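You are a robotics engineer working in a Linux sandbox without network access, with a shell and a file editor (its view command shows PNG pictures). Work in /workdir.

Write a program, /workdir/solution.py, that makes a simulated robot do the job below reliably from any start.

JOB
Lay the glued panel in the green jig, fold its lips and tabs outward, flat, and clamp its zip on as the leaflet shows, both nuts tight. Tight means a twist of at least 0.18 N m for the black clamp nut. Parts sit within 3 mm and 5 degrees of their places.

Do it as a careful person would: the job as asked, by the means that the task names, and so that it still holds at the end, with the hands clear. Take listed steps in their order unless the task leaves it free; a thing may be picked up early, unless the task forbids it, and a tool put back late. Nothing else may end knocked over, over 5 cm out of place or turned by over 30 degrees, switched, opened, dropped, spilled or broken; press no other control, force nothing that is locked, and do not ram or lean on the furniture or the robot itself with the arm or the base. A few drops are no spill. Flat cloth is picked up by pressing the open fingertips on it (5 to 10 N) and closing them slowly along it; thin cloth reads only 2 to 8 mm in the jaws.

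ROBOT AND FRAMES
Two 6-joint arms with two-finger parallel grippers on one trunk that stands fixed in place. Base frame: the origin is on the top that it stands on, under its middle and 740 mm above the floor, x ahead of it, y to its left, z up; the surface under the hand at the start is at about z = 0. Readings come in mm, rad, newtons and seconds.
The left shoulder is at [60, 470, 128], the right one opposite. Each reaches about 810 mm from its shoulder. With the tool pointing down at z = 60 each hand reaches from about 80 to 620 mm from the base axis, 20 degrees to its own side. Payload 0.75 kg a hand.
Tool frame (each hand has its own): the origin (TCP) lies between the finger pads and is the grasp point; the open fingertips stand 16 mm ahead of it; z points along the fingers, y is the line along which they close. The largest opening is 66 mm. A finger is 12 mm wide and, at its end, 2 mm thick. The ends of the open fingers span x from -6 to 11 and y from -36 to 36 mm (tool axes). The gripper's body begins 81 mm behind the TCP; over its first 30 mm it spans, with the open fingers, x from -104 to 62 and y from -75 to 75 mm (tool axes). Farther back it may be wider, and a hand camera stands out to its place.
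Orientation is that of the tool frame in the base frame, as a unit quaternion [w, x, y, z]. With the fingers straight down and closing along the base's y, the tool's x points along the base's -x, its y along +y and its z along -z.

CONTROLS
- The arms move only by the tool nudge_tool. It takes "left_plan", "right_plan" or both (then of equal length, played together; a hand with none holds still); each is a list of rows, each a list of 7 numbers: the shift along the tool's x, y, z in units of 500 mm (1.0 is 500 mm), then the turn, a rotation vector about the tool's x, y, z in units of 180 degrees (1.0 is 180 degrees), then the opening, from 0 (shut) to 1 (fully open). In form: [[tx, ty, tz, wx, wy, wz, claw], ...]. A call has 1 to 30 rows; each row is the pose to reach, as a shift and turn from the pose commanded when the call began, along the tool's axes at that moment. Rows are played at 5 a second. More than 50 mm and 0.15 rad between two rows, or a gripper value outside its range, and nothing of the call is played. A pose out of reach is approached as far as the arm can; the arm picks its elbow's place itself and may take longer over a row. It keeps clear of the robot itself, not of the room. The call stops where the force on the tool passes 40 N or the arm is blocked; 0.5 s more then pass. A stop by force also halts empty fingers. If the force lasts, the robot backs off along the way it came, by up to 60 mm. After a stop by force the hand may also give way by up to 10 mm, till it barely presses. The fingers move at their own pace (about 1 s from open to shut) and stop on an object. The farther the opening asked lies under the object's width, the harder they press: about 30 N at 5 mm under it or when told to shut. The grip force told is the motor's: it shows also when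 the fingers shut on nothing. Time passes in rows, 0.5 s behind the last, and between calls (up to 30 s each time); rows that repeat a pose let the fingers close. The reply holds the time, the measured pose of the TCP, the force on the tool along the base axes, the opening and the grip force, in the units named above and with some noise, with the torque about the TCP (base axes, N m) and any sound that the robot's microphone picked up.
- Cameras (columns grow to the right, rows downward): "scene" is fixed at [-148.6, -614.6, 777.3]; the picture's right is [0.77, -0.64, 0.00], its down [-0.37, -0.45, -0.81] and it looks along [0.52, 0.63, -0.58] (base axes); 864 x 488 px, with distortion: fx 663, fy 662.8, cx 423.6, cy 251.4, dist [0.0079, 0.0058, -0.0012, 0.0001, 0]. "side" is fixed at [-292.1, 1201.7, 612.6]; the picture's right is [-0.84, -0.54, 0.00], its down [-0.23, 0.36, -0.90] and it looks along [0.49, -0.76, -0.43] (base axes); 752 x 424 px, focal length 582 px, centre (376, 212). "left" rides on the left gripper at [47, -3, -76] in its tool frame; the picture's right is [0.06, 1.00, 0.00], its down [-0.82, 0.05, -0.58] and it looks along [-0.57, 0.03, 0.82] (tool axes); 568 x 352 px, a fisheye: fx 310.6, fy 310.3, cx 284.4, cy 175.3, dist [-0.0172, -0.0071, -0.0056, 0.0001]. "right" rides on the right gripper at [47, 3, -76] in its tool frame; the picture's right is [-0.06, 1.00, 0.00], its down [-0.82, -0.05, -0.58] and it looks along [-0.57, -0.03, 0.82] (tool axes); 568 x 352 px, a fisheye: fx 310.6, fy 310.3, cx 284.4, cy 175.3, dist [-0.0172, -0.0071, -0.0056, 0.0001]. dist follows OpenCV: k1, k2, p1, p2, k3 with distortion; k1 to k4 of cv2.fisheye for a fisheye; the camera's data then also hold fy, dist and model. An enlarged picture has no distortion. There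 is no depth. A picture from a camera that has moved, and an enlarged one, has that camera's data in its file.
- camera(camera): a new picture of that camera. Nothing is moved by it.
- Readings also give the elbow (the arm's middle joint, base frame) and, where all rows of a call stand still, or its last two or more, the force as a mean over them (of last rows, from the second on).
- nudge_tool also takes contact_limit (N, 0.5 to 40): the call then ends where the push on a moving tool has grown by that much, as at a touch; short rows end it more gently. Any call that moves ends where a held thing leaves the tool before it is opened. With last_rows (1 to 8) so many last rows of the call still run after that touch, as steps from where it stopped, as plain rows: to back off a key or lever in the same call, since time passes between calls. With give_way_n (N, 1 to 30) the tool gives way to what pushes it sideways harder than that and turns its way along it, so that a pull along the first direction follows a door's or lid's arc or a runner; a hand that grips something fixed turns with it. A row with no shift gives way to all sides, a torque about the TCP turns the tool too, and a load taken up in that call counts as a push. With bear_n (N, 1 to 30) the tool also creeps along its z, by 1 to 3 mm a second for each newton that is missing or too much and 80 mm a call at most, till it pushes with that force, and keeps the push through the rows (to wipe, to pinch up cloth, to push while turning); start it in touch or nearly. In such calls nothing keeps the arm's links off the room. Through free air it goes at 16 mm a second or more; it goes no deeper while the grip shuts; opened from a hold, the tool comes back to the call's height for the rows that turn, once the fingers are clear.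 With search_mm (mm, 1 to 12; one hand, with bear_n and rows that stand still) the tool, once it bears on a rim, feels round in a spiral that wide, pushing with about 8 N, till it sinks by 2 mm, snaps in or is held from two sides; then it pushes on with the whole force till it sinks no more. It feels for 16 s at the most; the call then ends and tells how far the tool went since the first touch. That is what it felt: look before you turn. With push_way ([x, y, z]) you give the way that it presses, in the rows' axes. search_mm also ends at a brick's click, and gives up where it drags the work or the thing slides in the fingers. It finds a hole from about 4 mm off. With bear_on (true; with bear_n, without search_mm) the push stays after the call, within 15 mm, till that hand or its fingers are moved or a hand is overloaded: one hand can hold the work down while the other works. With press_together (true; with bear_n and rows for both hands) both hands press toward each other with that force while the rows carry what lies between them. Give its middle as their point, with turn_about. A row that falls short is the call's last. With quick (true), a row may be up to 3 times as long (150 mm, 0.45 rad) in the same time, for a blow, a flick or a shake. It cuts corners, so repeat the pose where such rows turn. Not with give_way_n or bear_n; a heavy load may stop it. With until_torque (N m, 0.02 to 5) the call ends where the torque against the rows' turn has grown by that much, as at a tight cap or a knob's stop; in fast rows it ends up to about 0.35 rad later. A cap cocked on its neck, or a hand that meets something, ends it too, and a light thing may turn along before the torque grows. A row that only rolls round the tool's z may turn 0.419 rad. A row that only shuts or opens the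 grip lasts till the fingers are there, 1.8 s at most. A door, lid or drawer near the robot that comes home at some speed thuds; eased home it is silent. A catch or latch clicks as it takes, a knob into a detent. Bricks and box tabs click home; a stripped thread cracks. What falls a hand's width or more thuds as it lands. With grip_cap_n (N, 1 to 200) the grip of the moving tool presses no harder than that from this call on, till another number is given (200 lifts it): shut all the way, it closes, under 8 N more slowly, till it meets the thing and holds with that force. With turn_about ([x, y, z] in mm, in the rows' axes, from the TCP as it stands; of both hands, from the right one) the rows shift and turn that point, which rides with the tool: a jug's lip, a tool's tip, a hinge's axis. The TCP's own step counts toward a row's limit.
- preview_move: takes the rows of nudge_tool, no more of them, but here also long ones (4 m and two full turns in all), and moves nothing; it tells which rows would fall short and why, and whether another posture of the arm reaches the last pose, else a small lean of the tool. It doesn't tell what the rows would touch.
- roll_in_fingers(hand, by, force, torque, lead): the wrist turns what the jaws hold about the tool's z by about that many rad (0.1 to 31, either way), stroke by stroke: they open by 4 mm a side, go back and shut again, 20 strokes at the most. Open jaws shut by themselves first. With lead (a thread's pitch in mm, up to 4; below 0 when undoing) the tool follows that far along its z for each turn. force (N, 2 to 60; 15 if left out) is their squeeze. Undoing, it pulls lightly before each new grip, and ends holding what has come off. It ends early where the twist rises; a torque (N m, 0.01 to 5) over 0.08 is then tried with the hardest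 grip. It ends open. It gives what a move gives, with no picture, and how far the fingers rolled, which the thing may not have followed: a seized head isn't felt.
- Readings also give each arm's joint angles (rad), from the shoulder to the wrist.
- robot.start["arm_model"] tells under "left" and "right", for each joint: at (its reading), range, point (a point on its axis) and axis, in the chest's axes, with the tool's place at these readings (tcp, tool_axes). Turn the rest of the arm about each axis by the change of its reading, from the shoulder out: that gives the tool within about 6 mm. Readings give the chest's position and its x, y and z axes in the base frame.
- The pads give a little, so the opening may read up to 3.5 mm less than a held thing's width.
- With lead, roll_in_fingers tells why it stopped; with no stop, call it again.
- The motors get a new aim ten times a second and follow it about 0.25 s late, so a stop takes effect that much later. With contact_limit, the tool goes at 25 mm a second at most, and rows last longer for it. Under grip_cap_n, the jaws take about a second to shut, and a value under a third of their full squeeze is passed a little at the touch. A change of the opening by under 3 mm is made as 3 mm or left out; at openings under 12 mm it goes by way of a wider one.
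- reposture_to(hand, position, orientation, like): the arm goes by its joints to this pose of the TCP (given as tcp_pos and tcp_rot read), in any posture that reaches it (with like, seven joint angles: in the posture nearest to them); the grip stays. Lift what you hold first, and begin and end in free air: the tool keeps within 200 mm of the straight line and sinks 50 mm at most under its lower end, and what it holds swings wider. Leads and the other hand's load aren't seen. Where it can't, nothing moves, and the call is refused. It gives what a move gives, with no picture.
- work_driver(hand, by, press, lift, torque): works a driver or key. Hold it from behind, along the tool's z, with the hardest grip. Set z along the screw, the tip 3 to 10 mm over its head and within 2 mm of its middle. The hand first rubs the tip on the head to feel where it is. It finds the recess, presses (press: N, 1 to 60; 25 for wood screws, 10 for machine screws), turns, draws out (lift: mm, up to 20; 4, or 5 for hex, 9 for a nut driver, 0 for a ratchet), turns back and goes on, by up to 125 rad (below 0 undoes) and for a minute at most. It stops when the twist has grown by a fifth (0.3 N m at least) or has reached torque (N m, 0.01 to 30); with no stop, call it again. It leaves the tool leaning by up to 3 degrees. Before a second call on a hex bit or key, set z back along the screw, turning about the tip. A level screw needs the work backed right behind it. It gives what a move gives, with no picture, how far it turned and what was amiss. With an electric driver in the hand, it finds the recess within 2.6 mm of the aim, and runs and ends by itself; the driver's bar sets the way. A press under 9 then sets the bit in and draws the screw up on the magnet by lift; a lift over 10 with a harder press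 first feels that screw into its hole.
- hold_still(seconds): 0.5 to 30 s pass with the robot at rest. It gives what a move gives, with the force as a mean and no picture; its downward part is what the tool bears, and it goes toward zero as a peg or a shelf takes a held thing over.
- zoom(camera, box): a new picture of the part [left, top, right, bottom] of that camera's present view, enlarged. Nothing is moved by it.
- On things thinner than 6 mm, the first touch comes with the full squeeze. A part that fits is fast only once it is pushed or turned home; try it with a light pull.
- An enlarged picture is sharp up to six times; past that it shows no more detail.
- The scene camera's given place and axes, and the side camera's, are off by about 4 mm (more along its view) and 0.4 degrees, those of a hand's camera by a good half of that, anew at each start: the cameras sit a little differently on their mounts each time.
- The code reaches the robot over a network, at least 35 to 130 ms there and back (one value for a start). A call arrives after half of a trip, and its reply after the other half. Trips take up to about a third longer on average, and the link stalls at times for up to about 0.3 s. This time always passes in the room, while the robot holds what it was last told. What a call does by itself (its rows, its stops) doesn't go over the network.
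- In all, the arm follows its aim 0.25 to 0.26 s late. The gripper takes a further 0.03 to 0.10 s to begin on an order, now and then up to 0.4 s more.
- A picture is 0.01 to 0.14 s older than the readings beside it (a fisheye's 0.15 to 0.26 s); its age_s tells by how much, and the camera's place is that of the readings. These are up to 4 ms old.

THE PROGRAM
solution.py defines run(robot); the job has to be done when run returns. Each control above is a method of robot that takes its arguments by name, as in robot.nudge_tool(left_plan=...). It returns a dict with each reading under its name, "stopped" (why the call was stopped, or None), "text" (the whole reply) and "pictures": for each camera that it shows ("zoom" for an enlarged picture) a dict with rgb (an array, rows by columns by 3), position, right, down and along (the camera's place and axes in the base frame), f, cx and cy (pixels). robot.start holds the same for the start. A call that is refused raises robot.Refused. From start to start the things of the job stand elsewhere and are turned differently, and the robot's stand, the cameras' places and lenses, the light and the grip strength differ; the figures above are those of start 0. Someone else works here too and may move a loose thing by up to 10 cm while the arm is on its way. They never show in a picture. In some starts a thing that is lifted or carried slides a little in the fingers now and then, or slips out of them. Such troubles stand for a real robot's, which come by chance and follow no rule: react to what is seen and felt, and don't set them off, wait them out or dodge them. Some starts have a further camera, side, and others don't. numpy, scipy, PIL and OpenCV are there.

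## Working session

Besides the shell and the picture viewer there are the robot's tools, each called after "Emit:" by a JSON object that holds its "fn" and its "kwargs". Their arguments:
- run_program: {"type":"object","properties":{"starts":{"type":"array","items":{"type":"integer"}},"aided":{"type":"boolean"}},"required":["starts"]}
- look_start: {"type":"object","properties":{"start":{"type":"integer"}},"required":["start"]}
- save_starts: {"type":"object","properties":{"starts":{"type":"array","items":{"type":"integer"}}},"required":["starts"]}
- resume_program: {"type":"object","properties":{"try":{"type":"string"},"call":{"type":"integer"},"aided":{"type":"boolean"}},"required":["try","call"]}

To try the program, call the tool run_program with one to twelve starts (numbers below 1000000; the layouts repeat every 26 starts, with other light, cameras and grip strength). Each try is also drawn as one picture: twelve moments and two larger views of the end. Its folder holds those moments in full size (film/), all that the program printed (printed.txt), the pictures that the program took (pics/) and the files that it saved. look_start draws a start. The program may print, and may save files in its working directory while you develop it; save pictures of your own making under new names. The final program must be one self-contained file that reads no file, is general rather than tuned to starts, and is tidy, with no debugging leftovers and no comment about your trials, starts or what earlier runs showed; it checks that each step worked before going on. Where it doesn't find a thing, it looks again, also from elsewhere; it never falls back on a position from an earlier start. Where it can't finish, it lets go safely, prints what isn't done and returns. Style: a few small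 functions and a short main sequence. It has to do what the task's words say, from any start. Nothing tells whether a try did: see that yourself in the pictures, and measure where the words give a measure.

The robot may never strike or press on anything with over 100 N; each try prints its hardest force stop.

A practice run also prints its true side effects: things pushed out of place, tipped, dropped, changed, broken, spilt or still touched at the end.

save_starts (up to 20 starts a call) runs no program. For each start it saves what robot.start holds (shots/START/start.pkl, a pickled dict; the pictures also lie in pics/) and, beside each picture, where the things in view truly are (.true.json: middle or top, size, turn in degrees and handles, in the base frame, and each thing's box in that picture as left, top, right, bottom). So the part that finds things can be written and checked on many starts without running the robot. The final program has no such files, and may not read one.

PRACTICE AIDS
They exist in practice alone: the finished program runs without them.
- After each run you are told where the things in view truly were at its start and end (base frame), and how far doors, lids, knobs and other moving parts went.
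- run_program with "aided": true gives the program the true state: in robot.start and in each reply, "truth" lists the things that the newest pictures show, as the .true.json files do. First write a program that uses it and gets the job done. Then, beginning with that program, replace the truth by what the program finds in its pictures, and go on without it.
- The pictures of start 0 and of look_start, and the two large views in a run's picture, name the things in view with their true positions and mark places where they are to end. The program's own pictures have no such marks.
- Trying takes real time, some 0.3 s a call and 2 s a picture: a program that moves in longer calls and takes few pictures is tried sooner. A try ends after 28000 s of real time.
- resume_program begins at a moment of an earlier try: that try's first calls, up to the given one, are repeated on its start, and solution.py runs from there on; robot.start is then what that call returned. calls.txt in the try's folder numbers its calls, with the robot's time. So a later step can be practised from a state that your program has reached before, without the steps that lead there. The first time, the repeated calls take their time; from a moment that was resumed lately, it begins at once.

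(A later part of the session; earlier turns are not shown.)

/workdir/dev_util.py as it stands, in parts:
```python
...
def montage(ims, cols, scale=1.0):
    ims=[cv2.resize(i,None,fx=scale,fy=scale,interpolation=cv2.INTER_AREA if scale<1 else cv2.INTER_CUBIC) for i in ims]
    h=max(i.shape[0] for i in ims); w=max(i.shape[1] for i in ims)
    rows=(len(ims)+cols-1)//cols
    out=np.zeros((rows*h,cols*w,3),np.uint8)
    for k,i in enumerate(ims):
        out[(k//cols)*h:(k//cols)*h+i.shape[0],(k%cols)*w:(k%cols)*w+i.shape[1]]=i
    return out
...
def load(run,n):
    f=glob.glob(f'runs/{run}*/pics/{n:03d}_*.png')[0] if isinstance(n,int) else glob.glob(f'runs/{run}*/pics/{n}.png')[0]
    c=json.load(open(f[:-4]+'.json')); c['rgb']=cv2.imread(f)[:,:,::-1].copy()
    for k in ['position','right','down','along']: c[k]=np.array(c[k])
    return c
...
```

Emit:
{"fn": "run_program", "kwargs": {"starts": [4,3,0], "aided": true}}

```text
start 4: the program ran to its end; ended at 92 s after 102 calls; force stops 0; side effects: none; picture: runs/007_start4/film.png
truly, at the start (base frame, mm): glued purse panel middle [232.0, 416.0, 15.0], turned -99.0 degrees; black zip middle [355.0, -118.0, 17.0], turned -20.0 degrees; white stiffener frame middle [332.0, -179.0, 15.0], turned -20.0 degrees; red press pad middle [438.0, 115.0, 17.0], turned -90.0 degrees; press bar middle [502.0, 115.0, 18.0], turned -90.0 degrees; black clamp nut middle [439.0, 270.0, 8.0], turned 130.0 degrees; black clamp nut middle [502.0, 337.0, 8.0], turned -74.0 degrees; letter e type middle [388.0, -467.0, 20.0], turned -90.0 degrees; letter r type middle [388.0, -511.0, 20.0], turned 90.0 degrees; letter t type middle [442.0, -489.0, 20.0], turned -90.0 degrees; letter m type middle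 [442.0, -533.0, 20.0], turned -90.0 degrees; slotted plate middle [370.0, -365.0, 17.0], turned 0.0 degrees; type board middle [415.0, -555.0, 5.0], turned -90.0 degrees; plate rest middle [370.0, -365.0, 7.0], turned -90.0 degrees; leaflet middle [609.0, -555.0, 133.0], turned -90.0 degrees; upper window lip middle [269.0, 410.0, 19.0], turned to 68.0 degrees (shut 0.0, open 110.0)
truly, at the end (base frame, mm): glued purse panel middle [232.0, 416.0, 15.0], turned -99.0 degrees; black zip middle [355.0, -118.0, 17.0], turned -20.0 degrees; white stiffener frame middle [332.0, -179.0, 15.0], turned -20.0 degrees; red press pad middle [438.0, 115.0, 17.0], turned -90.0 degrees; press bar middle [502.0, 115.0, 18.0], turned -90.0 degrees; black clamp nut middle [439.0, 270.0, 8.0], turned 130.0 degrees; black clamp nut middle [502.0, 337.0, 8.0], turned -74.0 degrees; zip rest middle [343.0, -148.0, 7.0], turned -110.0 degrees; lower window lip middle [256.0, 412.0, 19.0], turned to 68.0 degrees (shut 0.0, open 110.0); upper window lip middle [269.0, 410.0, 19.0], turned to 68.0 degrees (shut 0.0, open 110.0); panel rest middle [232.0, 416.0, 7.0], turned -99.0 degrees; slotted plate middle [370.0, -365.0, 17.0], turned 0.0 degrees; plate rest middle [370.0, -365.0, 7.0], turned -90.0 degrees; bar rest middle [470.0, 115.0, 7.0], turned -90.0 degrees; leaflet middle [641.0, 98.0, 133.0], turned -89.0 degrees; letter e type middle [388.0, -467.0, 20.0], turned -90.0 degrees
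truly, parts that move: upper window lip turns from 0 (shut) to 110 (open) degrees: 68 at the start, 68 to 68 on the way, 68 at the end; lower window lip turns from 0 (shut) to 110 (open) degrees: 68 at the start, 68 to 68 on the way, 68 at the end; first end tab turns from 0 (shut) to 110 (open) degrees: 68 at the start, 68 to 68 on the way, 68 at the end; second end tab turns from 0 (shut) to 110 (open) degrees: 68 at the start, 68 to 68 on the way, 68 at the end
14] rot [ 1.09 -0.04 -0.23] F [6.1, -13.1, 1.7] w 66.1 0.0 stop None
left t 58.5 cmd [242.82  77.8  152.02] read-cmd [-0.52 -0.5  -9.92] rot [1.55 0.03 0.24] F [4.3, -7.3, -0.1] w 66.1 0.0 stop None
left t 60.0 cmd [236.94 133.86 168.67] read-cmd [ 1.26 -2.36 -7.47] rot [ 1.14 -0.18 -0.07] F [6.4, -10.3, 1.7] w 66.1 0.1 stop None
left t 61.8 cmd [240.43 116.24 122.66] read-cmd [ 1.37 -0.74  4.54] rot [ 0.02 -0.59 -0.48] F [0.9, -2.5, 4.9] w 66.1 0.0 stop None
left t 63.5 cmd [259.68 103.67 169.51] read-cmd [-0.68  1.53 -1.81] rot [ 0.72 -0.73  0.27] F [-9.4, 11.5, -4.9] w 66.1 0.0 stop None
right t 68.5 cmd [291.48 -59.35 104.27] read-cmd [ 0.32 -5.65 -3.07] rot [-1.05 -0.25 -0.35] F [-5.4, -9.0, -0.1] w 66.1 0.1 stop None
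right t 70.7 cmd [281.62 -93.48 154.56] read-cmd [  0.78   2.18 -13.66] rot [-1.7  -0.1   0.11] F [5.9, 13.3, 0.2] w 66.1 0.0 stop None
right t 72.6 cmd [253.76 -91.01 107.26] read-cmd [ 2.04 -0.99 -8.16] rot [-1.85  0.03  0.07] F [4.9, 9.3, 0.3] w 66.1 0.0 stop None
right t 74.2 cmd [308.44 -28.67 161.69] read-cmd [-0.54 -3.93 -2.79] rot [-0.76 -0.54 -0.17] F [-7.2, -11.8, -3.2] w 66.1 0.1 stop None
right t 75.7 cmd [ 307.33 -103.19  100.63] read-cmd [  1.07   0.69 -11.53] rot [-2.14  0.4   0.  ] F [8.0, 9.4, -1.4] w 66.1 0.0 stop None
right t 77.5 cmd [286.97 -84.17 113.79] read-cmd [ 1.33 -2.83 -1.79] rot [-0.69 -0.56  0.11] F [-6.0, -11.8, -2.4] w 66.1 0.1 stop None
right t 78.8 cmd [295.46 -52.95 144.59] read-cmd [ 2.84 -2.75 -1.89] rot [-0.84 -0.31 -0.01] F [-6.8, -12.6, -3.6] w 66.1 0.1 stop None
right t 80.3 cmd [292.11 -92.49 124.71] read-cmd [  0.19  -0.41 -12.81] rot [-2.18  0.46  0.39] F [7.0, 11.4, 0.4] w 66.1 0.0 stop None
right t 81.8 cmd [263.99 -71.83 131.69] read-cmd [ 2.21 -3.47 -2.59] rot [-0.67 -0.79  0.17] F [-5.2, -11.8, -3.2] w 66.1 0.1 stop None
right t 84.0 cmd [252.29 -38.9   95.57] read-cmd [ 2.61 -1.9   0.83] rot [-0.3  -0.91 -0.32] F [1.7, 2.8, 4.9] w 66.1 0.0 stop None
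right t 86.1 cmd [296.2  -77.97 101.9 ] read-cmd [ -1.    -2.33 -14.2 ] rot [-2.06  0.32  0.35] F [5.8, 11.0, -0.7] w 66.1 0.1 stop None
right t 87.6 cmd [303.47 -71.5   97.38] read-cmd [-0.97 -2.7  -1.88] rot [-0.73 -0.24  0.01] F [-6.8, -10.9, -2.1] w 66.1 0.0 stop None
right t 89.4 cmd [258.   -95.95 131.93] read-cmd [  0.3    0.25 -12.73] rot [-1.99  0.37  0.23] F [6.0, 10.5, 0.0] w 66.1 0.0 stop None
right t 91.5 cmd [ 287.98 -102.43  162.67] read-cmd [ -0.18  -2.27 -16.57] rot [-2.17  0.48  0.14] F [0.4, 0.0, -6.6] w 66.1 0.0 stop None

start 3: the program ran to its end; ended at 86 s after 102 calls; force stops 0; side effects: none; picture: runs/007_start3/film.png
truly, at the start (base frame, mm): glued purse panel middle [320.0, 402.0, 15.0], turned -91.0 degrees; black zip middle [223.0, -78.0, 17.0], turned -23.0 degrees; white stiffener frame middle [197.0, -139.0, 15.0], turned -23.0 degrees; red press pad middle [428.0, 98.0, 17.0], turned -91.0 degrees; press bar middle [492.0, 97.0, 18.0], turned -91.0 degrees; black clamp nut middle [426.0, 416.0, 8.0], turned 67.0 degrees; black clamp nut middle [444.0, 296.0, 8.0], turned 142.0 degrees; letter e type middle [388.0, -467.0, 20.0], turned -90.0 degrees; letter r type middle [388.0, -511.0, 20.0], turned 90.0 degrees; letter t type middle [442.0, -489.0, 20.0], turned -90.0 degrees; letter m type middle [442.0, -533.0, 20.0], turned -90.0 degrees; slotted plate middle [370.0, -365.0, 17.0], turned 0.0 degrees; type board middle [415.0, -555.0, 5.0], turned -90.0 degrees; plate rest middle [370.0, -365.0, 7.0], turned -90.0 degrees; upper window lip middle [357.0, 401.0, 19.0], turned to 68.0 degrees (shut 0.0, open 110.0); lower window lip middle [344.0, 401.0, 19.0], turned to 68.0 degrees (shut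 0.0, open 110.0)
truly, at the end (base frame, mm): glued purse panel middle [320.0, 402.0, 15.0], turned -91.0 degrees; black zip middle [223.0, -78.0, 17.0], turned -23.0 degrees; white stiffener frame middle [197.0, -139.0, 15.0], turned -23.0 degrees; red press pad middle [428.0, 98.0, 17.0], turned -91.0 degrees; press bar middle [492.0, 97.0, 18.0], turned -91.0 degrees; black clamp nut middle [426.0, 416.0, 8.0], turned 67.0 degrees; black clamp nut middle [444.0, 296.0, 8.0], turned 142.0 degrees; zip rest middle [210.0, -108.0, 7.0], turned -113.0 degrees; lower window lip middle [344.0, 401.0, 19.0], turned to 68.0 degrees (shut 0.0, open 110.0); upper window lip middle [357.0, 401.0, 19.0], turned to 68.0 degrees (shut 0.0, open 110.0); panel rest middle [320.0, 402.0, 7.0], turned -91.0 degrees; first end tab middle [351.0, 487.0, 18.0], turned to 68.0 degrees (shut 0.0, open 110.0); slotted plate middle [370.0, -365.0, 17.0], turned 0.0 degrees; plate rest middle [370.0, -365.0, 7.0], turned -90.0 degrees; bar rest middle [460.0, 98.0, 7.0], turned -91.0 degrees; letter t type middle [442.0, -489.0, 20.0], turned -90.0 degrees
truly, parts that move: upper window lip turns from 0 (shut) to 110 (open) degrees: 68 at the start, 68 to 68 on the way, 68 at the end; lower window lip turns from 0 (shut) to 110 (open) degrees: 68 at the start, 68 to 68 on the way, 68 at the end; second end tab turns from 0 (shut) to 110 (open) degrees: 68 at the start, 68 to 68 on the way, 68 at the end; first end tab turns from 0 (shut) to 110 (open) degrees: 68 at the start, 68 to 68 on the way, 68 at the end
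] F [7.0, -14.9, 0.9] w 66.0 0.0 stop None
left t 54.5 cmd [232.82  60.8  152.02] read-cmd [  0.88  -1.2  -14.22] rot [ 2.25 -0.07 -0.05] F [6.7, -13.6, 1.4] w 66.0 0.1 stop None
left t 55.9 cmd [226.94 116.86 168.67] read-cmd [  2.56  -2.26 -10.27] rot [ 1.25 -0.16  0.16] F [6.7, -12.4, 0.1] w 66.0 0.0 stop None
left t 57.5 cmd [230.43  99.24 122.66] read-cmd [-0.03  0.46  2.54] rot [-0.07 -1.01 -0.49] F [0.7, -2.1, 5.3] w 66.0 0.0 stop None
left t 59.2 cmd [249.68  86.67 169.51] read-cmd [-2.08  2.33 -1.31] rot [ 0.59 -0.75  0.17] F [-9.0, 10.8, -4.6] w 66.0 0.0 stop None
right t 64.0 cmd [281.48 -76.35 104.27] read-cmd [ 1.22 -3.55 -2.37] rot [-1.1  -0.15 -0.25] F [-5.7, -10.0, -0.5] w 66.0 0.1 stop None
right t 66.0 cmd [ 271.62 -110.48  154.56] read-cmd [  1.78   0.98 -14.06] rot [-1.56  0.24 -0.04] F [4.8, 8.3, -1.7] w 66.0 0.0 stop None
right t 67.8 cmd [ 243.76 -108.01  107.26] read-cmd [ 2.54 -0.69 -7.96] rot [-1.54 -0.04  0.07] F [3.6, 9.2, 2.0] w 66.0 0.1 stop None
right t 69.3 cmd [298.44 -45.67 161.69] read-cmd [-0.94 -2.53 -1.49] rot [-0.69 -0.63 -0.18] F [-7.9, -10.8, -4.1] w 66.0 0.1 stop None
right t 70.7 cmd [ 297.33 -120.19  100.63] read-cmd [ -0.23  -1.51 -10.23] rot [-1.87  0.31 -0.02] F [7.1, 9.1, -2.1] w 66.0 0.1 stop None
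right t 72.3 cmd [ 276.97 -101.17  113.79] read-cmd [ 0.63 -3.63 -0.59] rot [-0.5  -0.43  0.12] F [-6.6, -9.8, -1.9] w 66.0 0.0 stop None
right t 73.6 cmd [285.46 -69.95 144.59] read-cmd [ 0.34 -3.55 -0.79] rot [-0.43 -0.32  0.15] F [-6.5, -12.4, -4.0] w 66.0 0.1 stop None
right t 75.0 cmd [ 282.11 -109.49  124.71] read-cmd [  0.29  -0.41 -11.21] rot [-2.07  0.26  0.28] F [6.6, 11.2, -0.1] w 66.0 0.1 stop None
right t 76.3 cmd [253.99 -88.83 131.69] read-cmd [ 1.31 -2.67 -1.09] rot [-0.62 -0.89  0.06] F [-5.1, -11.3, -3.8] w 66.0 0.1 stop None
right t 78.3 cmd [242.29 -55.9   95.57] read-cmd [ 2.91 -1.5   1.63] rot [-0.7  -0.84 -0.31] F [0.4, 0.3, 4.8] w 66.0 0.0 stop None
right t 80.3 cmd [286.2  -94.97 101.9 ] read-cmd [ -0.5   -1.43 -11.  ] rot [-2.23  0.33  0.49] F [4.6, 10.5, -2.1] w 66.0 0.0 stop None
right t 81.8 cmd [293.47 -88.5   97.38] read-cmd [-0.67 -3.   -1.18] rot [-0.55 -0.53  0.09] F [-6.4, -9.6, -3.0] w 66.0 0.0 stop None
right t 83.4 cmd [ 248.   -112.95  131.93] read-cmd [  1.    -0.15 -10.03] rot [-1.98  0.1  -0.14] F [6.3, 11.0, -0.3] w 66.0 0.1 stop None
right t 85.5 cmd [ 277.98 -119.43  162.67] read-cmd [  0.82  -2.37 -14.47] rot [-2.27  0.43  0.13] F [0.2, -1.1, -6.8] w 66.0 0.1 stop None

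start 0: the program ran to its end; ended at 87 s after 102 calls; force stops 0; side effects: none; picture: runs/007_start0/film.png
truly, at the start (base frame, mm): glued purse panel middle [341.0, 488.0, 15.0], turned -89.0 degrees; black zip middle [383.0, -82.0, 17.0], turned -19.0 degrees; white stiffener frame middle [362.0, -144.0, 15.0], turned -19.0 degrees; red press pad middle [438.0, 169.0, 17.0], turned -92.0 degrees; press bar middle [502.0, 168.0, 18.0], turned -92.0 degrees; black clamp nut middle [187.0, 311.0, 8.0], turned 86.0 degrees; black clamp nut middle [575.0, 447.0, 8.0], turned 150.0 degrees; letter r type middle [388.0, -461.0, 20.0], turned 90.0 degrees; letter m type middle [442.0, -483.0, 20.0], turned -90.0 degrees; letter e type middle [388.0, -417.0, 20.0], turned -90.0 degrees; letter t type middle [442.0, -439.0, 20.0], turned -90.0 degrees; type board middle [415.0, -505.0, 5.0], turned -90.0 degrees; leaflet middle [609.0, -505.0, 133.0], turned -90.0 degrees; slotted plate middle [370.0, -315.0, 17.0], turned 0.0 degrees; plate rest middle [370.0, -315.0, 7.0], turned -90.0 degrees; lower window lip middle [365.0, 489.0, 19.0], turned to 68.0 degrees (shut 0.0, open 110.0)
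truly, at the end (base frame, mm): glued purse panel middle [341.0, 488.0, 15.0], turned -89.0 degrees; black zip middle [383.0, -82.0, 17.0], turned -19.0 degrees; white stiffener frame middle [362.0, -144.0, 15.0], turned -19.0 degrees; red press pad middle [438.0, 169.0, 17.0], turned -92.0 degrees; press bar middle [502.0, 168.0, 18.0], turned -92.0 degrees; black clamp nut middle [187.0, 311.0, 8.0], turned 86.0 degrees; black clamp nut middle [575.0, 447.0, 8.0], turned 150.0 degrees; zip rest middle [373.0, -113.0, 7.0], turned -109.0 degrees; lower window lip middle [365.0, 489.0, 19.0], turned to 68.0 degrees (shut 0.0, open 110.0); panel rest middle [341.0, 488.0, 7.0], turned -89.0 degrees; upper window lip middle [378.0, 489.0, 19.0], turned to 68.0 degrees (shut 0.0, open 110.0); slotted plate middle [370.0, -315.0, 17.0], turned 0.0 degrees; plate rest middle [370.0, -315.0, 7.0], turned -90.0 degrees; bar rest middle [470.0, 168.0, 7.0], turned -92.0 degrees; letter e type middle [388.0, -417.0, 20.0], turned -90.0 degrees; leaflet middle [634.0, 165.0, 133.0], turned -90.0 degrees
truly, parts that move: lower window lip turns from 0 (shut) to 110 (open) degrees: 68 at the start, 68 to 68 on the way, 68 at the end; upper window lip turns from 0 (shut) to 110 (open) degrees: 68 at the start, 68 to 68 on the way, 68 at the end; second end tab turns from 0 (shut) to 110 (open) degrees: 68 at the start, 68 to 68 on the way, 68 at the end
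4] rot [ 1.06  0.33 -0.42] F [5.7, -10.7, 0.0] w 66.1 0.0 stop None
left t 55.2 cmd [242.82 131.8  152.02] read-cmd [-0.12 -1.3  -8.62] rot [ 1.67  0.39 -0.04] F [5.9, -9.1, 0.9] w 66.1 0.0 stop None
left t 56.7 cmd [236.94 187.86 168.67] read-cmd [ 2.36 -2.66 -6.87] rot [0.63 0.09 0.15] F [6.4, -8.4, -0.4] w 66.1 0.1 stop None
left t 58.3 cmd [240.43 170.24 122.66] read-cmd [ 1.27 -0.04  3.14] rot [ 0.1  -0.82 -0.51] F [-1.0, -1.7, 4.6] w 66.1 0.0 stop None
left t 60.0 cmd [259.68 157.67 169.51] read-cmd [-0.78  1.43 -0.01] rot [ 0.37 -0.33 -0.04] F [-7.0, 8.8, -3.4] w 66.1 0.1 stop None
right t 64.8 cmd [291.48  -5.35 104.27] read-cmd [ 1.92 -4.25 -3.47] rot [-0.9  -0.56 -0.25] F [-7.1, -13.9, -2.0] w 66.1 0.0 stop None
right t 66.9 cmd [281.62 -39.48 154.56] read-cmd [  1.38   1.88 -16.86] rot [-2.03 -0.11 -0.21] F [7.4, 13.0, 0.6] w 66.1 0.0 stop None
right t 68.7 cmd [253.76 -37.01 107.26] read-cmd [  2.14  -1.09 -14.96] rot [-2.17  0.11 -0.09] F [6.9, 12.8, 1.1] w 66.1 0.1 stop None
right t 70.2 cmd [308.44  25.33 161.69] read-cmd [-1.14 -1.83 -3.49] rot [-1.09 -0.51 -0.09] F [-6.6, -10.5, -2.2] w 66.1 0.1 stop None
right t 71.9 cmd [307.33 -49.19 100.63] read-cmd [  0.07  -2.11 -15.63] rot [-2.29  0.2   0.2 ] F [8.4, 10.3, -1.4] w 66.1 0.1 stop None
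right t 73.5 cmd [286.97 -30.17 113.79] read-cmd [ 1.23 -2.83 -2.49] rot [-0.85 -0.53 -0.05] F [-5.8, -13.5, -2.8] w 66.1 0.2 stop None
right t 74.8 cmd [295.46   1.05 144.59] read-cmd [ 0.74 -2.45 -4.29] rot [-0.75 -0.66 -0.02] F [-7.8, -15.1, -5.2] w 66.1 0.1 stop None
right t 76.2 cmd [292.11 -38.49 124.71] read-cmd [ -0.31  -0.41 -16.61] rot [-2.28  0.41  0.38] F [6.3, 14.7, 0.4] w 66.1 0.0 stop None
right t 77.5 cmd [263.99 -17.83 131.69] read-cmd [ 2.11 -3.07 -2.99] rot [-0.97 -0.68 -0.04] F [-5.0, -13.5, -3.8] w 66.1 0.0 stop None
right t 79.5 cmd [252.29  15.1   95.57] read-cmd [ 3.91 -1.8   0.73] rot [-0.7  -0.84 -0.31] F [0.7, 0.8, 5.4] w 66.1 0.2 stop None
right t 81.6 cmd [296.2  -23.97 101.9 ] read-cmd [ -0.6   -1.23 -16.3 ] rot [-2.24  0.23  0.2 ] F [6.3, 12.3, -1.2] w 66.1 0.1 stop None
right t 83.1 cmd [303.47 -17.5   97.38] read-cmd [-0.17 -2.6  -3.08] rot [-0.96 -0.55  0.23] F [-8.0, -12.5, -2.0] w 66.1 0.0 stop None
right t 84.7 cmd [258.   -41.95 131.93] read-cmd [  0.8   -0.75 -15.63] rot [-2.31  0.05  0.1 ] F [6.3, 12.5, 1.3] w 66.1 0.1 stop None
right t 86.8 cmd [287.98 -48.43 162.67] read-cmd [  0.82  -2.87 -17.97] rot [-2.56  0.3  -0.08] F [-0.2, -1.7, -6.6] w 66.1 0.0 stop None
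```

```bash
cd /workdir; ls runs/007_start4 ; ls *.pkl; python3 -c "
from dev_util import *
ims=[]
for s in (4,3,0):
    D=pickle.load(open(f'runs/007_start{s}/calib.pkl','rb'))
    ims+=[D['log'][k]['pic']['rgb'][:,:,::-1] for k in (1,20,40)]
cv2.imwrite('v/m1.png', montage(ims,3,0.9))
print(D['log'][0]['read'].keys()); print({k:v for k,v in D['log'][0]['pic'].items() if k!='rgb'})
"
```

```text
calib.pkl
calls.txt
film
film.png
pics
printed.txt
solution.py
dict_keys(['stopped', 't', 'left_tcp_pos', 'left_tcp_rot', 'left_contact_force', 'left_wrist_torque', 'left_gripper_width', 'left_grip_force', 'left_joint angles', 'left_elbow', 'right_tcp_pos', 'right_tcp_rot', 'right_contact_force', 'right_wrist_torque', 'right_gripper_width', 'right_grip_force', 'right_joint angles', 'right_elbow', "left joints allow a turn about the tool's z of", 'chest position', 'chest axes'])
{'position': array([247.5, 155.2, 232.7]), 'right': array([-0.09,  0.99, -0.09]), 'down': array([0.95, 0.12, 0.28]), 'along': array([ 0.29, -0.06, -0.96]), 'f': 310.6, 'cx': 284.4, 'cy': 175.3, 'fy': 310.3, 'dist': array([-0.02, -0.01, -0.01,  0.  ]), 'model': 'fisheye', 'age_s': 0.213}ls: cannot access '*.pkl': No such file or directory
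```

View /workdir/v/m1.png

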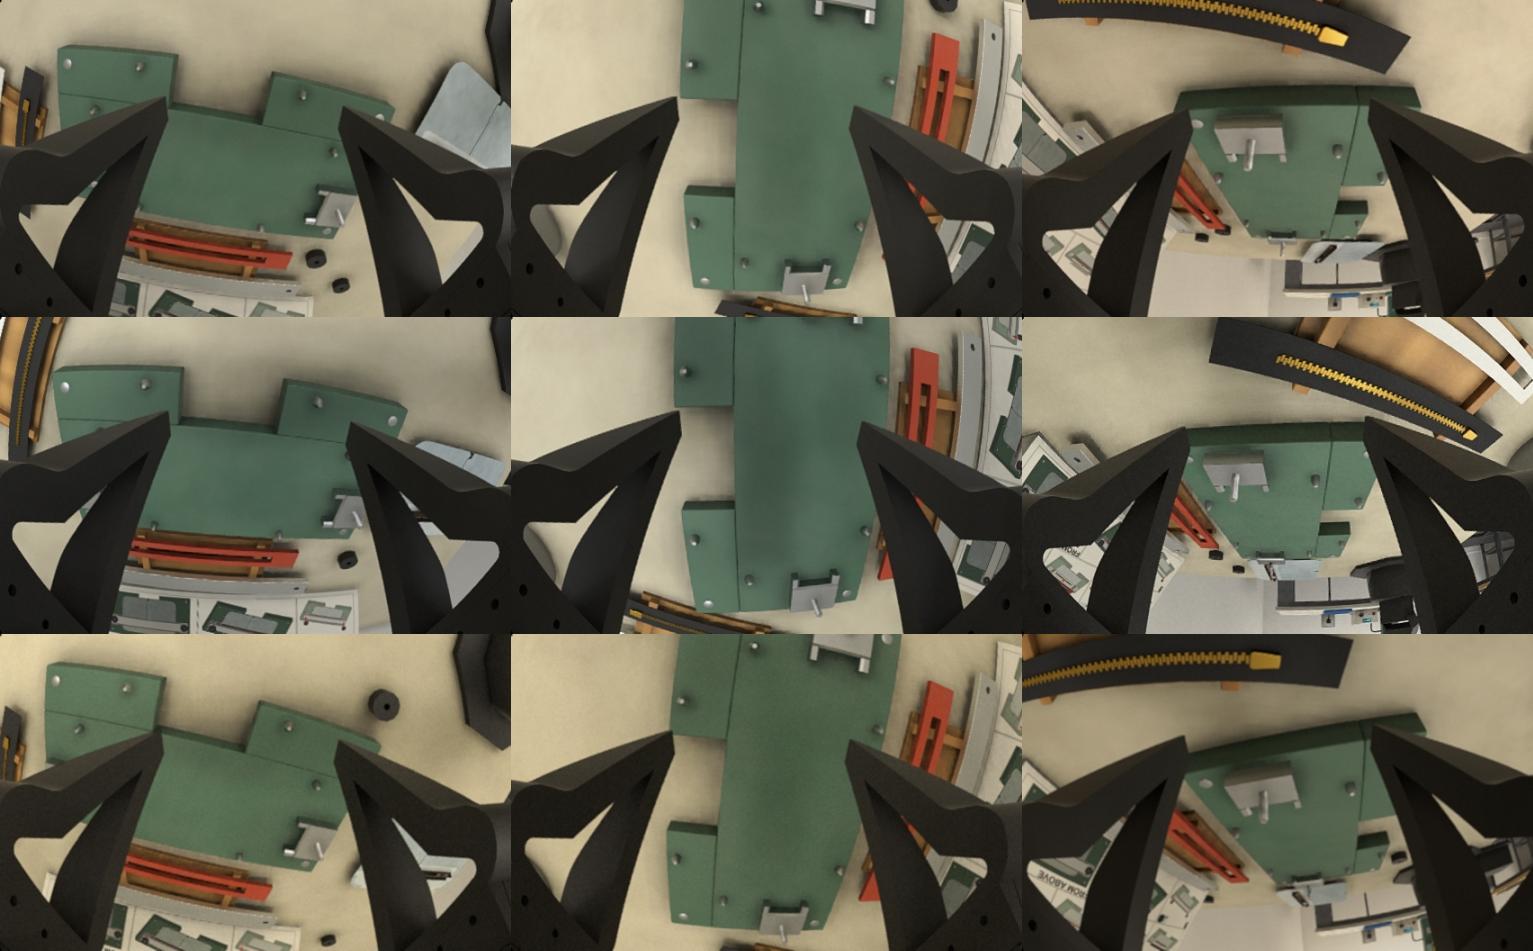

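```bash
cd /workdir; cat > geo.py <<'EOF'
from dev_util import *
from scipy.spatial.transform import Rotation as Rot
from scipy.optimize import least_squares
def T_of(R,p):
    T=np.eye(4);T[:3,:3]=R;T[:3,3]=p;return T
def camT(c):
    R=np.c_[c['right'],c['down'],c['along']]; u,_,vt=np.linalg.svd(R); return T_of(u@vt,c['position'])
def exp6(x): return T_of(Rot.from_rotvec(x[3:6]).as_matrix(),x[:3])
def log6(T): return np.r_[T[:3,3],Rot.from_matrix(T[:3,:3]).as_rotvec()]
def planar(x,y,a,z=0): return T_of(Rot.from_euler('z',a,degrees=True).as_matrix(),[x,y,z])
def app(T,P): return P@T[:3,:3].T+T[:3,3]
inv=np.linalg.inv
def pix(c,P):
    x,y,z=P[...,0],P[...,1],P[...,2]
    if c.get('model')=='fisheye':
        r=np.hypot(x,y); th=np.arctan2(r,z); k=c['dist']; s=th*(1+k[0]*th**2+k[1]*th**4+k[2]*th**6+k[3]*th**8)/np.maximum(r,1e-9); a,b=x*s,y*s
    else:
        a,b=x/z,y/z
        if 'dist' in c:
            k=c['dist']; r2=a*a+b*b; s=1+k[0]*r2+k[1]*r2**2+k[4]*r2**3
            a,b=a*s+2*k[2]*a*b+k[3]*(r2+2*a*a), b*s+k[2]*(r2+2*b*b)+2*k[3]*a*b
    return np.stack([c['cx']+c['f']*a,c['cy']+c.get('fy',c['f'])*b],-1)
def seg(a,b,n):
    a=np.array(a,float);b=np.array(b,float);t=(np.arange(n)+1)/(n+1)
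    return a+t[:,None]*(b-a), np.tile((b-a)/np.linalg.norm(b-a),(n,1))
def circ(c,r,n):
    a=np.arange(n)*2*np.pi/n
    return np.array(c)+r*np.c_[np.cos(a),np.sin(a),0*a], np.c_[-np.sin(a),np.cos(a),0*a]
def find(c,Tc,P,Tg,rad,thr=4):
    Pc=app(inv(Tc),P); uv=pix(c,Pc); t=pix(c,app(inv(Tc),P+0.1*Tg))-uv; t/=np.linalg.norm(t,axis=1,keepdims=True)+1e-12
    n=np.c_[t[:,1],-t[:,0]]; s=np.arange(-rad-1,rad+1.01,.5)
    if 'f32' not in c: c['f32']=cv2.GaussianBlur(c['rgb'].astype(np.float32),(0,0),.7)
    prof=0
    for k in(-2,0,2):
        q=(uv+k*t)[:,None]+s[None,:,None]*n[:,None]; q=q.astype(np.float32)
        prof=prof+cv2.remap(c['f32'],q[...,0],q[...,1],cv2.INTER_LINEAR)/3
    g=np.linalg.norm(prof[:,2:]-prof[:,:-2],axis=2); j=g[:,1:-1].argmax(1)+1; i=np.arange(len(j))
    a,b,d=g[i,j-1],g[i,j],g[i,j+1]; off=s[1:-1][j]+.5*np.clip(.5*(a-d)/(a-2*b+d-1e-9),-1,1)
    H,W=c['rgb'].shape[:2]; m=rad+3
    ok=(b>thr)&(b>=a)&(b>=d)&(uv[:,0]>m)&(uv[:,0]<W-m)&(uv[:,1]>m)&(uv[:,1]<H-m)&(Pc[:,2]>0)
    return uv+off[:,None]*n,n,ok
def draw(c,Tc,P,sc=1,col=(255,0,255),im=None):
    if im is None: im=cv2.resize(c['rgb'][:,:,::-1],None,fx=sc,fy=sc,interpolation=cv2.INTER_CUBIC).copy()
    Pc=app(inv(Tc),P)
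    for u,v in (pix(c,Pc[Pc[:,2]>1])+.5)*sc-.5:
        if abs(u)<5000 and abs(v)<5000: cv2.circle(im,(int(round(u*16)),int(round(v*16))),14,col,-1,cv2.LINE_AA,4)
    return im
def prism_edges(poly,z0,z1,eye,n=8,top=True,sil=False):
    out=[]
    poly=np.array(poly,float)
    for a,b in zip(poly,np.roll(poly,-1,0)):
        nrm=np.array([b[1]-a[1],a[0]-b[0]]); vis=nrm@(eye[:2]-(a+b)/2)>0
        if not(sil and vis): out.append(seg([*a,z1],[*b,z1],n))
        if vis and z0 is not None: out.append(seg([*a,z0],[*b,z0],n))
    return out
def rect(x0,x1,y0,y1): return [(x0,y0),(x1,y0),(x1,y1),(x0,y1)]
EOF
cat > m_jig.py <<'EOF'
from geo import *
import sys
pics=[load('006',i) for i in list(range(1,17))]+[load('006',33),load('006',39)]
camid=[0]*8+[1]*8+[2,3]
d0=dict(far=54,near=-114,half=155,nx=-74,ny=45,top=20,bx=22,by=148.5,bi=119,bt=31,ci=18,cy=106,sx0=-100.5,sx1=40,sy=142,sr=5,sz=20.5,stud=135,studz=53,studr=2,p1x=-60.5,p1y=109.5,p2x=44,p2y=66,p3x=-105,p3y=66,pz=29,pr=1.5,
  padx=107,pady=0,pada=0,barx=171,bary=0,bara=0,hole=135,holer=4,slotw=6,slotl=85)
keys=list(d0)
def model(d,eye):
    E=[]
    poly=[(d['far'],-d['half']),(d['far'],d['half']),(d['near'],d['half']),(d['near'],d['ny']),(d['nx'],d['ny']),(d['nx'],-d['ny']),(d['near'],-d['ny']),(d['near'],-d['half'])]
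    E+=prism_edges(poly,0,d['top'],eye,20,sil=True)
    for s in(1,-1):
        b=d['bt']
        E+=[seg([-d['bx'],s*d['by'],b],[d['bx'],s*d['by'],b],10),seg([-d['bx'],s*d['bi'],b],[d['bx'],s*d['bi'],b],10)]
        for t in(1,-1):
            E+=[seg([t*d['bx'],s*d['by'],b],[t*d['bx'],s*d['cy'],b],10),seg([t*d['bx'],s*d['cy'],b],[t*d['ci'],s*d['cy'],b],3),seg([t*d['ci'],s*d['cy'],b],[t*d['ci'],s*116,b],4)]
        for x in('sx0','sx1'): E.append(circ([d[x],s*d['sy'],d['sz']],d['sr'],16))
        E.append(circ([0,s*d['stud'],d['studz']],d['studr'],10))
        for k in '123': E.append(circ([d[f'p{k}x'],s*d[f'p{k}y'],d['pz']],d['pr'],8))
    for nm,w,l,z in(('pad',15,116,20),('bar',16,149,22)):
        T=planar(d[nm+'x'],d[nm+'y'],d[nm+'a'])
        e=prism_edges(rect(-w,w,-l,l),None,z,eye,16)
        if nm=='bar': e+=[circ([0,s*d['hole'],z],d['holer'],12) for s in(1,-1)]
        else: e+=prism_edges(rect(-d['slotw'],d['slotw'],-d['slotl'],d['slotl']),None,z,eye,10)
        E+=[(app(T,P),t@T[:3,:3].T) for P,t in e]
    return np.vstack([e[0] for e in E]),np.vstack([e[1] for e in E])
J=planar(331.5,110.5,0,-4.5)
T0=[inv(J)@camT(pics[camid.index(k)]) for k in range(4)]
# start the camera poses from picked points
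def pnp(T,obs):
    f=lambda x:np.concatenate([pix(c,app(inv(T@exp6(x)),np.array([P],float)))[0]-uv for c,P,uv in obs])
    return T@exp6(least_squares(f,np.zeros(6),x_scale=[1,1,1,.001,.001,.001]).x)
for k,(a,b) in enumerate([(0,1),(8,9)]):
    L=[[(446,207),(196,356),(379,249),(642,329),(471,231),(209,435),(580,258),(434,330)],[(378,146),(129,296),(306,213),(604,227),(406,142),(181,341),(509,221),(391,242)]][k]
    P=[(0,135,53),(-100.5,142,20.5),(-22,148.5,31),(44,66,29),(0,-135,53),(-100.5,-142,20.5),(40,-142,20.5),(-22,-148.5,31)]
    T0[k]=pnp(T0[k],[(pics[a if i<4 else b],P[i],np.array(L[i])) for i in range(8)])
T0[2]=pnp(T0[2],[(pics[16],P,np.array(uv)) for P,uv in [((-22,148.5,31),(400,170)),((22,148.5,31),(367,412)),((-22,106,31),(127,151)),((22,106,31),(140,397)),((40,142,20.5),(321,453)),((0,135,53),(297,359))]])
T0[3]=pnp(T0[3],[(pics[17],P,np.array(uv)) for P,uv in [((-22,-148.5,31),(111,167)),((22,-148.5,31),(133,438)),((-22,-106,31),(417,179)),((22,-106,31),(384,446)),((40,-142,20.5),(185,485)),((0,-135,53),(201,390))]])
d0['padx']=106.5;d0['barx']=170.5;d0['pady']=d0['bary']=0
x0=np.r_[[d0[k] for k in keys],np.zeros(24)]; x=x0.copy(); n=len(keys)
eyes=[T[:3,3] for T in T0]
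for rad in [12,10,8,6,4,3,2]:
    d=dict(zip(keys,x)); C=[]
    for c,k in zip(pics,camid):
        P,t=model(d,eyes[k]); C.append(find(c,T0[k]@exp6(x[n+6*k:n+6*k+6]),P,t,rad*(2 if k>1 else 1)))
    def f(x):
        d=dict(zip(keys,x)); M=[app(inv(T0[k]@exp6(x[n+6*k:n+6*k+6])),model(d,eyes[k])[0]) for k in range(4)]
        return np.concatenate([((pix(c,M[k])-uv)*nn).sum(1)[ok]*(.5 if k>1 else 1) for c,k,(uv,nn,ok) in zip(pics,camid,C)]+[(x-x0)[:n]*.05])
    r=least_squares(f,x,loss='cauchy',f_scale=rad/4,x_scale='jac',max_nfev=15); x=r.x; print(rad,np.median(np.abs(r.fun)))
print({k:round(float(v),2) for k,v in zip(keys,x)})
d=dict(zip(keys,x))
ims=[draw(pics[i],T0[camid[i]]@exp6(x[n+6*camid[i]:n+6*camid[i]+6]),model(d,eyes[camid[i]])[0]) for i in (3,12,16,17)]
cv2.imwrite('v/m1.png',montage(ims,2))
pickle.dump([T0[k]@exp6(x[n+6*k:n+6*k+6]) for k in range(4)],open('cams006.pkl','wb'))
EOF
time python3 m_jig.py
```

```text
12 0.6110883873673439
10 0.46222683324728336
8 0.35037882775496726
6 0.2807913535416588
4 0.24512411997020322
3 0.22348332201060853
2 0.2021656016210257
{'far': 53.28, 'near': -114.32, 'half': 155.68, 'nx': -70.21, 'ny': 40.56, 'top': 19.46, 'bx': 22.08, 'by': 149.23, 'bi': 117.36, 'bt': 31.33, 'ci': 17.8, 'cy': 107.2, 'sx0': -100.69, 'sx1': 39.61, 'sy': 142.19, 'sr': 4.87, 'sz': 20.56, 'stud': 135.19, 'studz': 53.5, 'studr': 1.94, 'p1x': -58.77, 'p1y': 109.91, 'p2x': 45.6, 'p2y': 66.12, 'p3x': -103.22, 'p3y': 66.29, 'pz': 28.63, 'pr': 0.0, 'padx': 102.51, 'pady': -0.29, 'pada': -0.02, 'barx': 166.43, 'bary': -0.09, 'bara': -0.01, 'hole': 135.11, 'holer': 3.48, 'slotw': 6.01, 'slotl': 85.64}
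real	0m16.683s
user	0m21.895s
sys	0m0.175s
```

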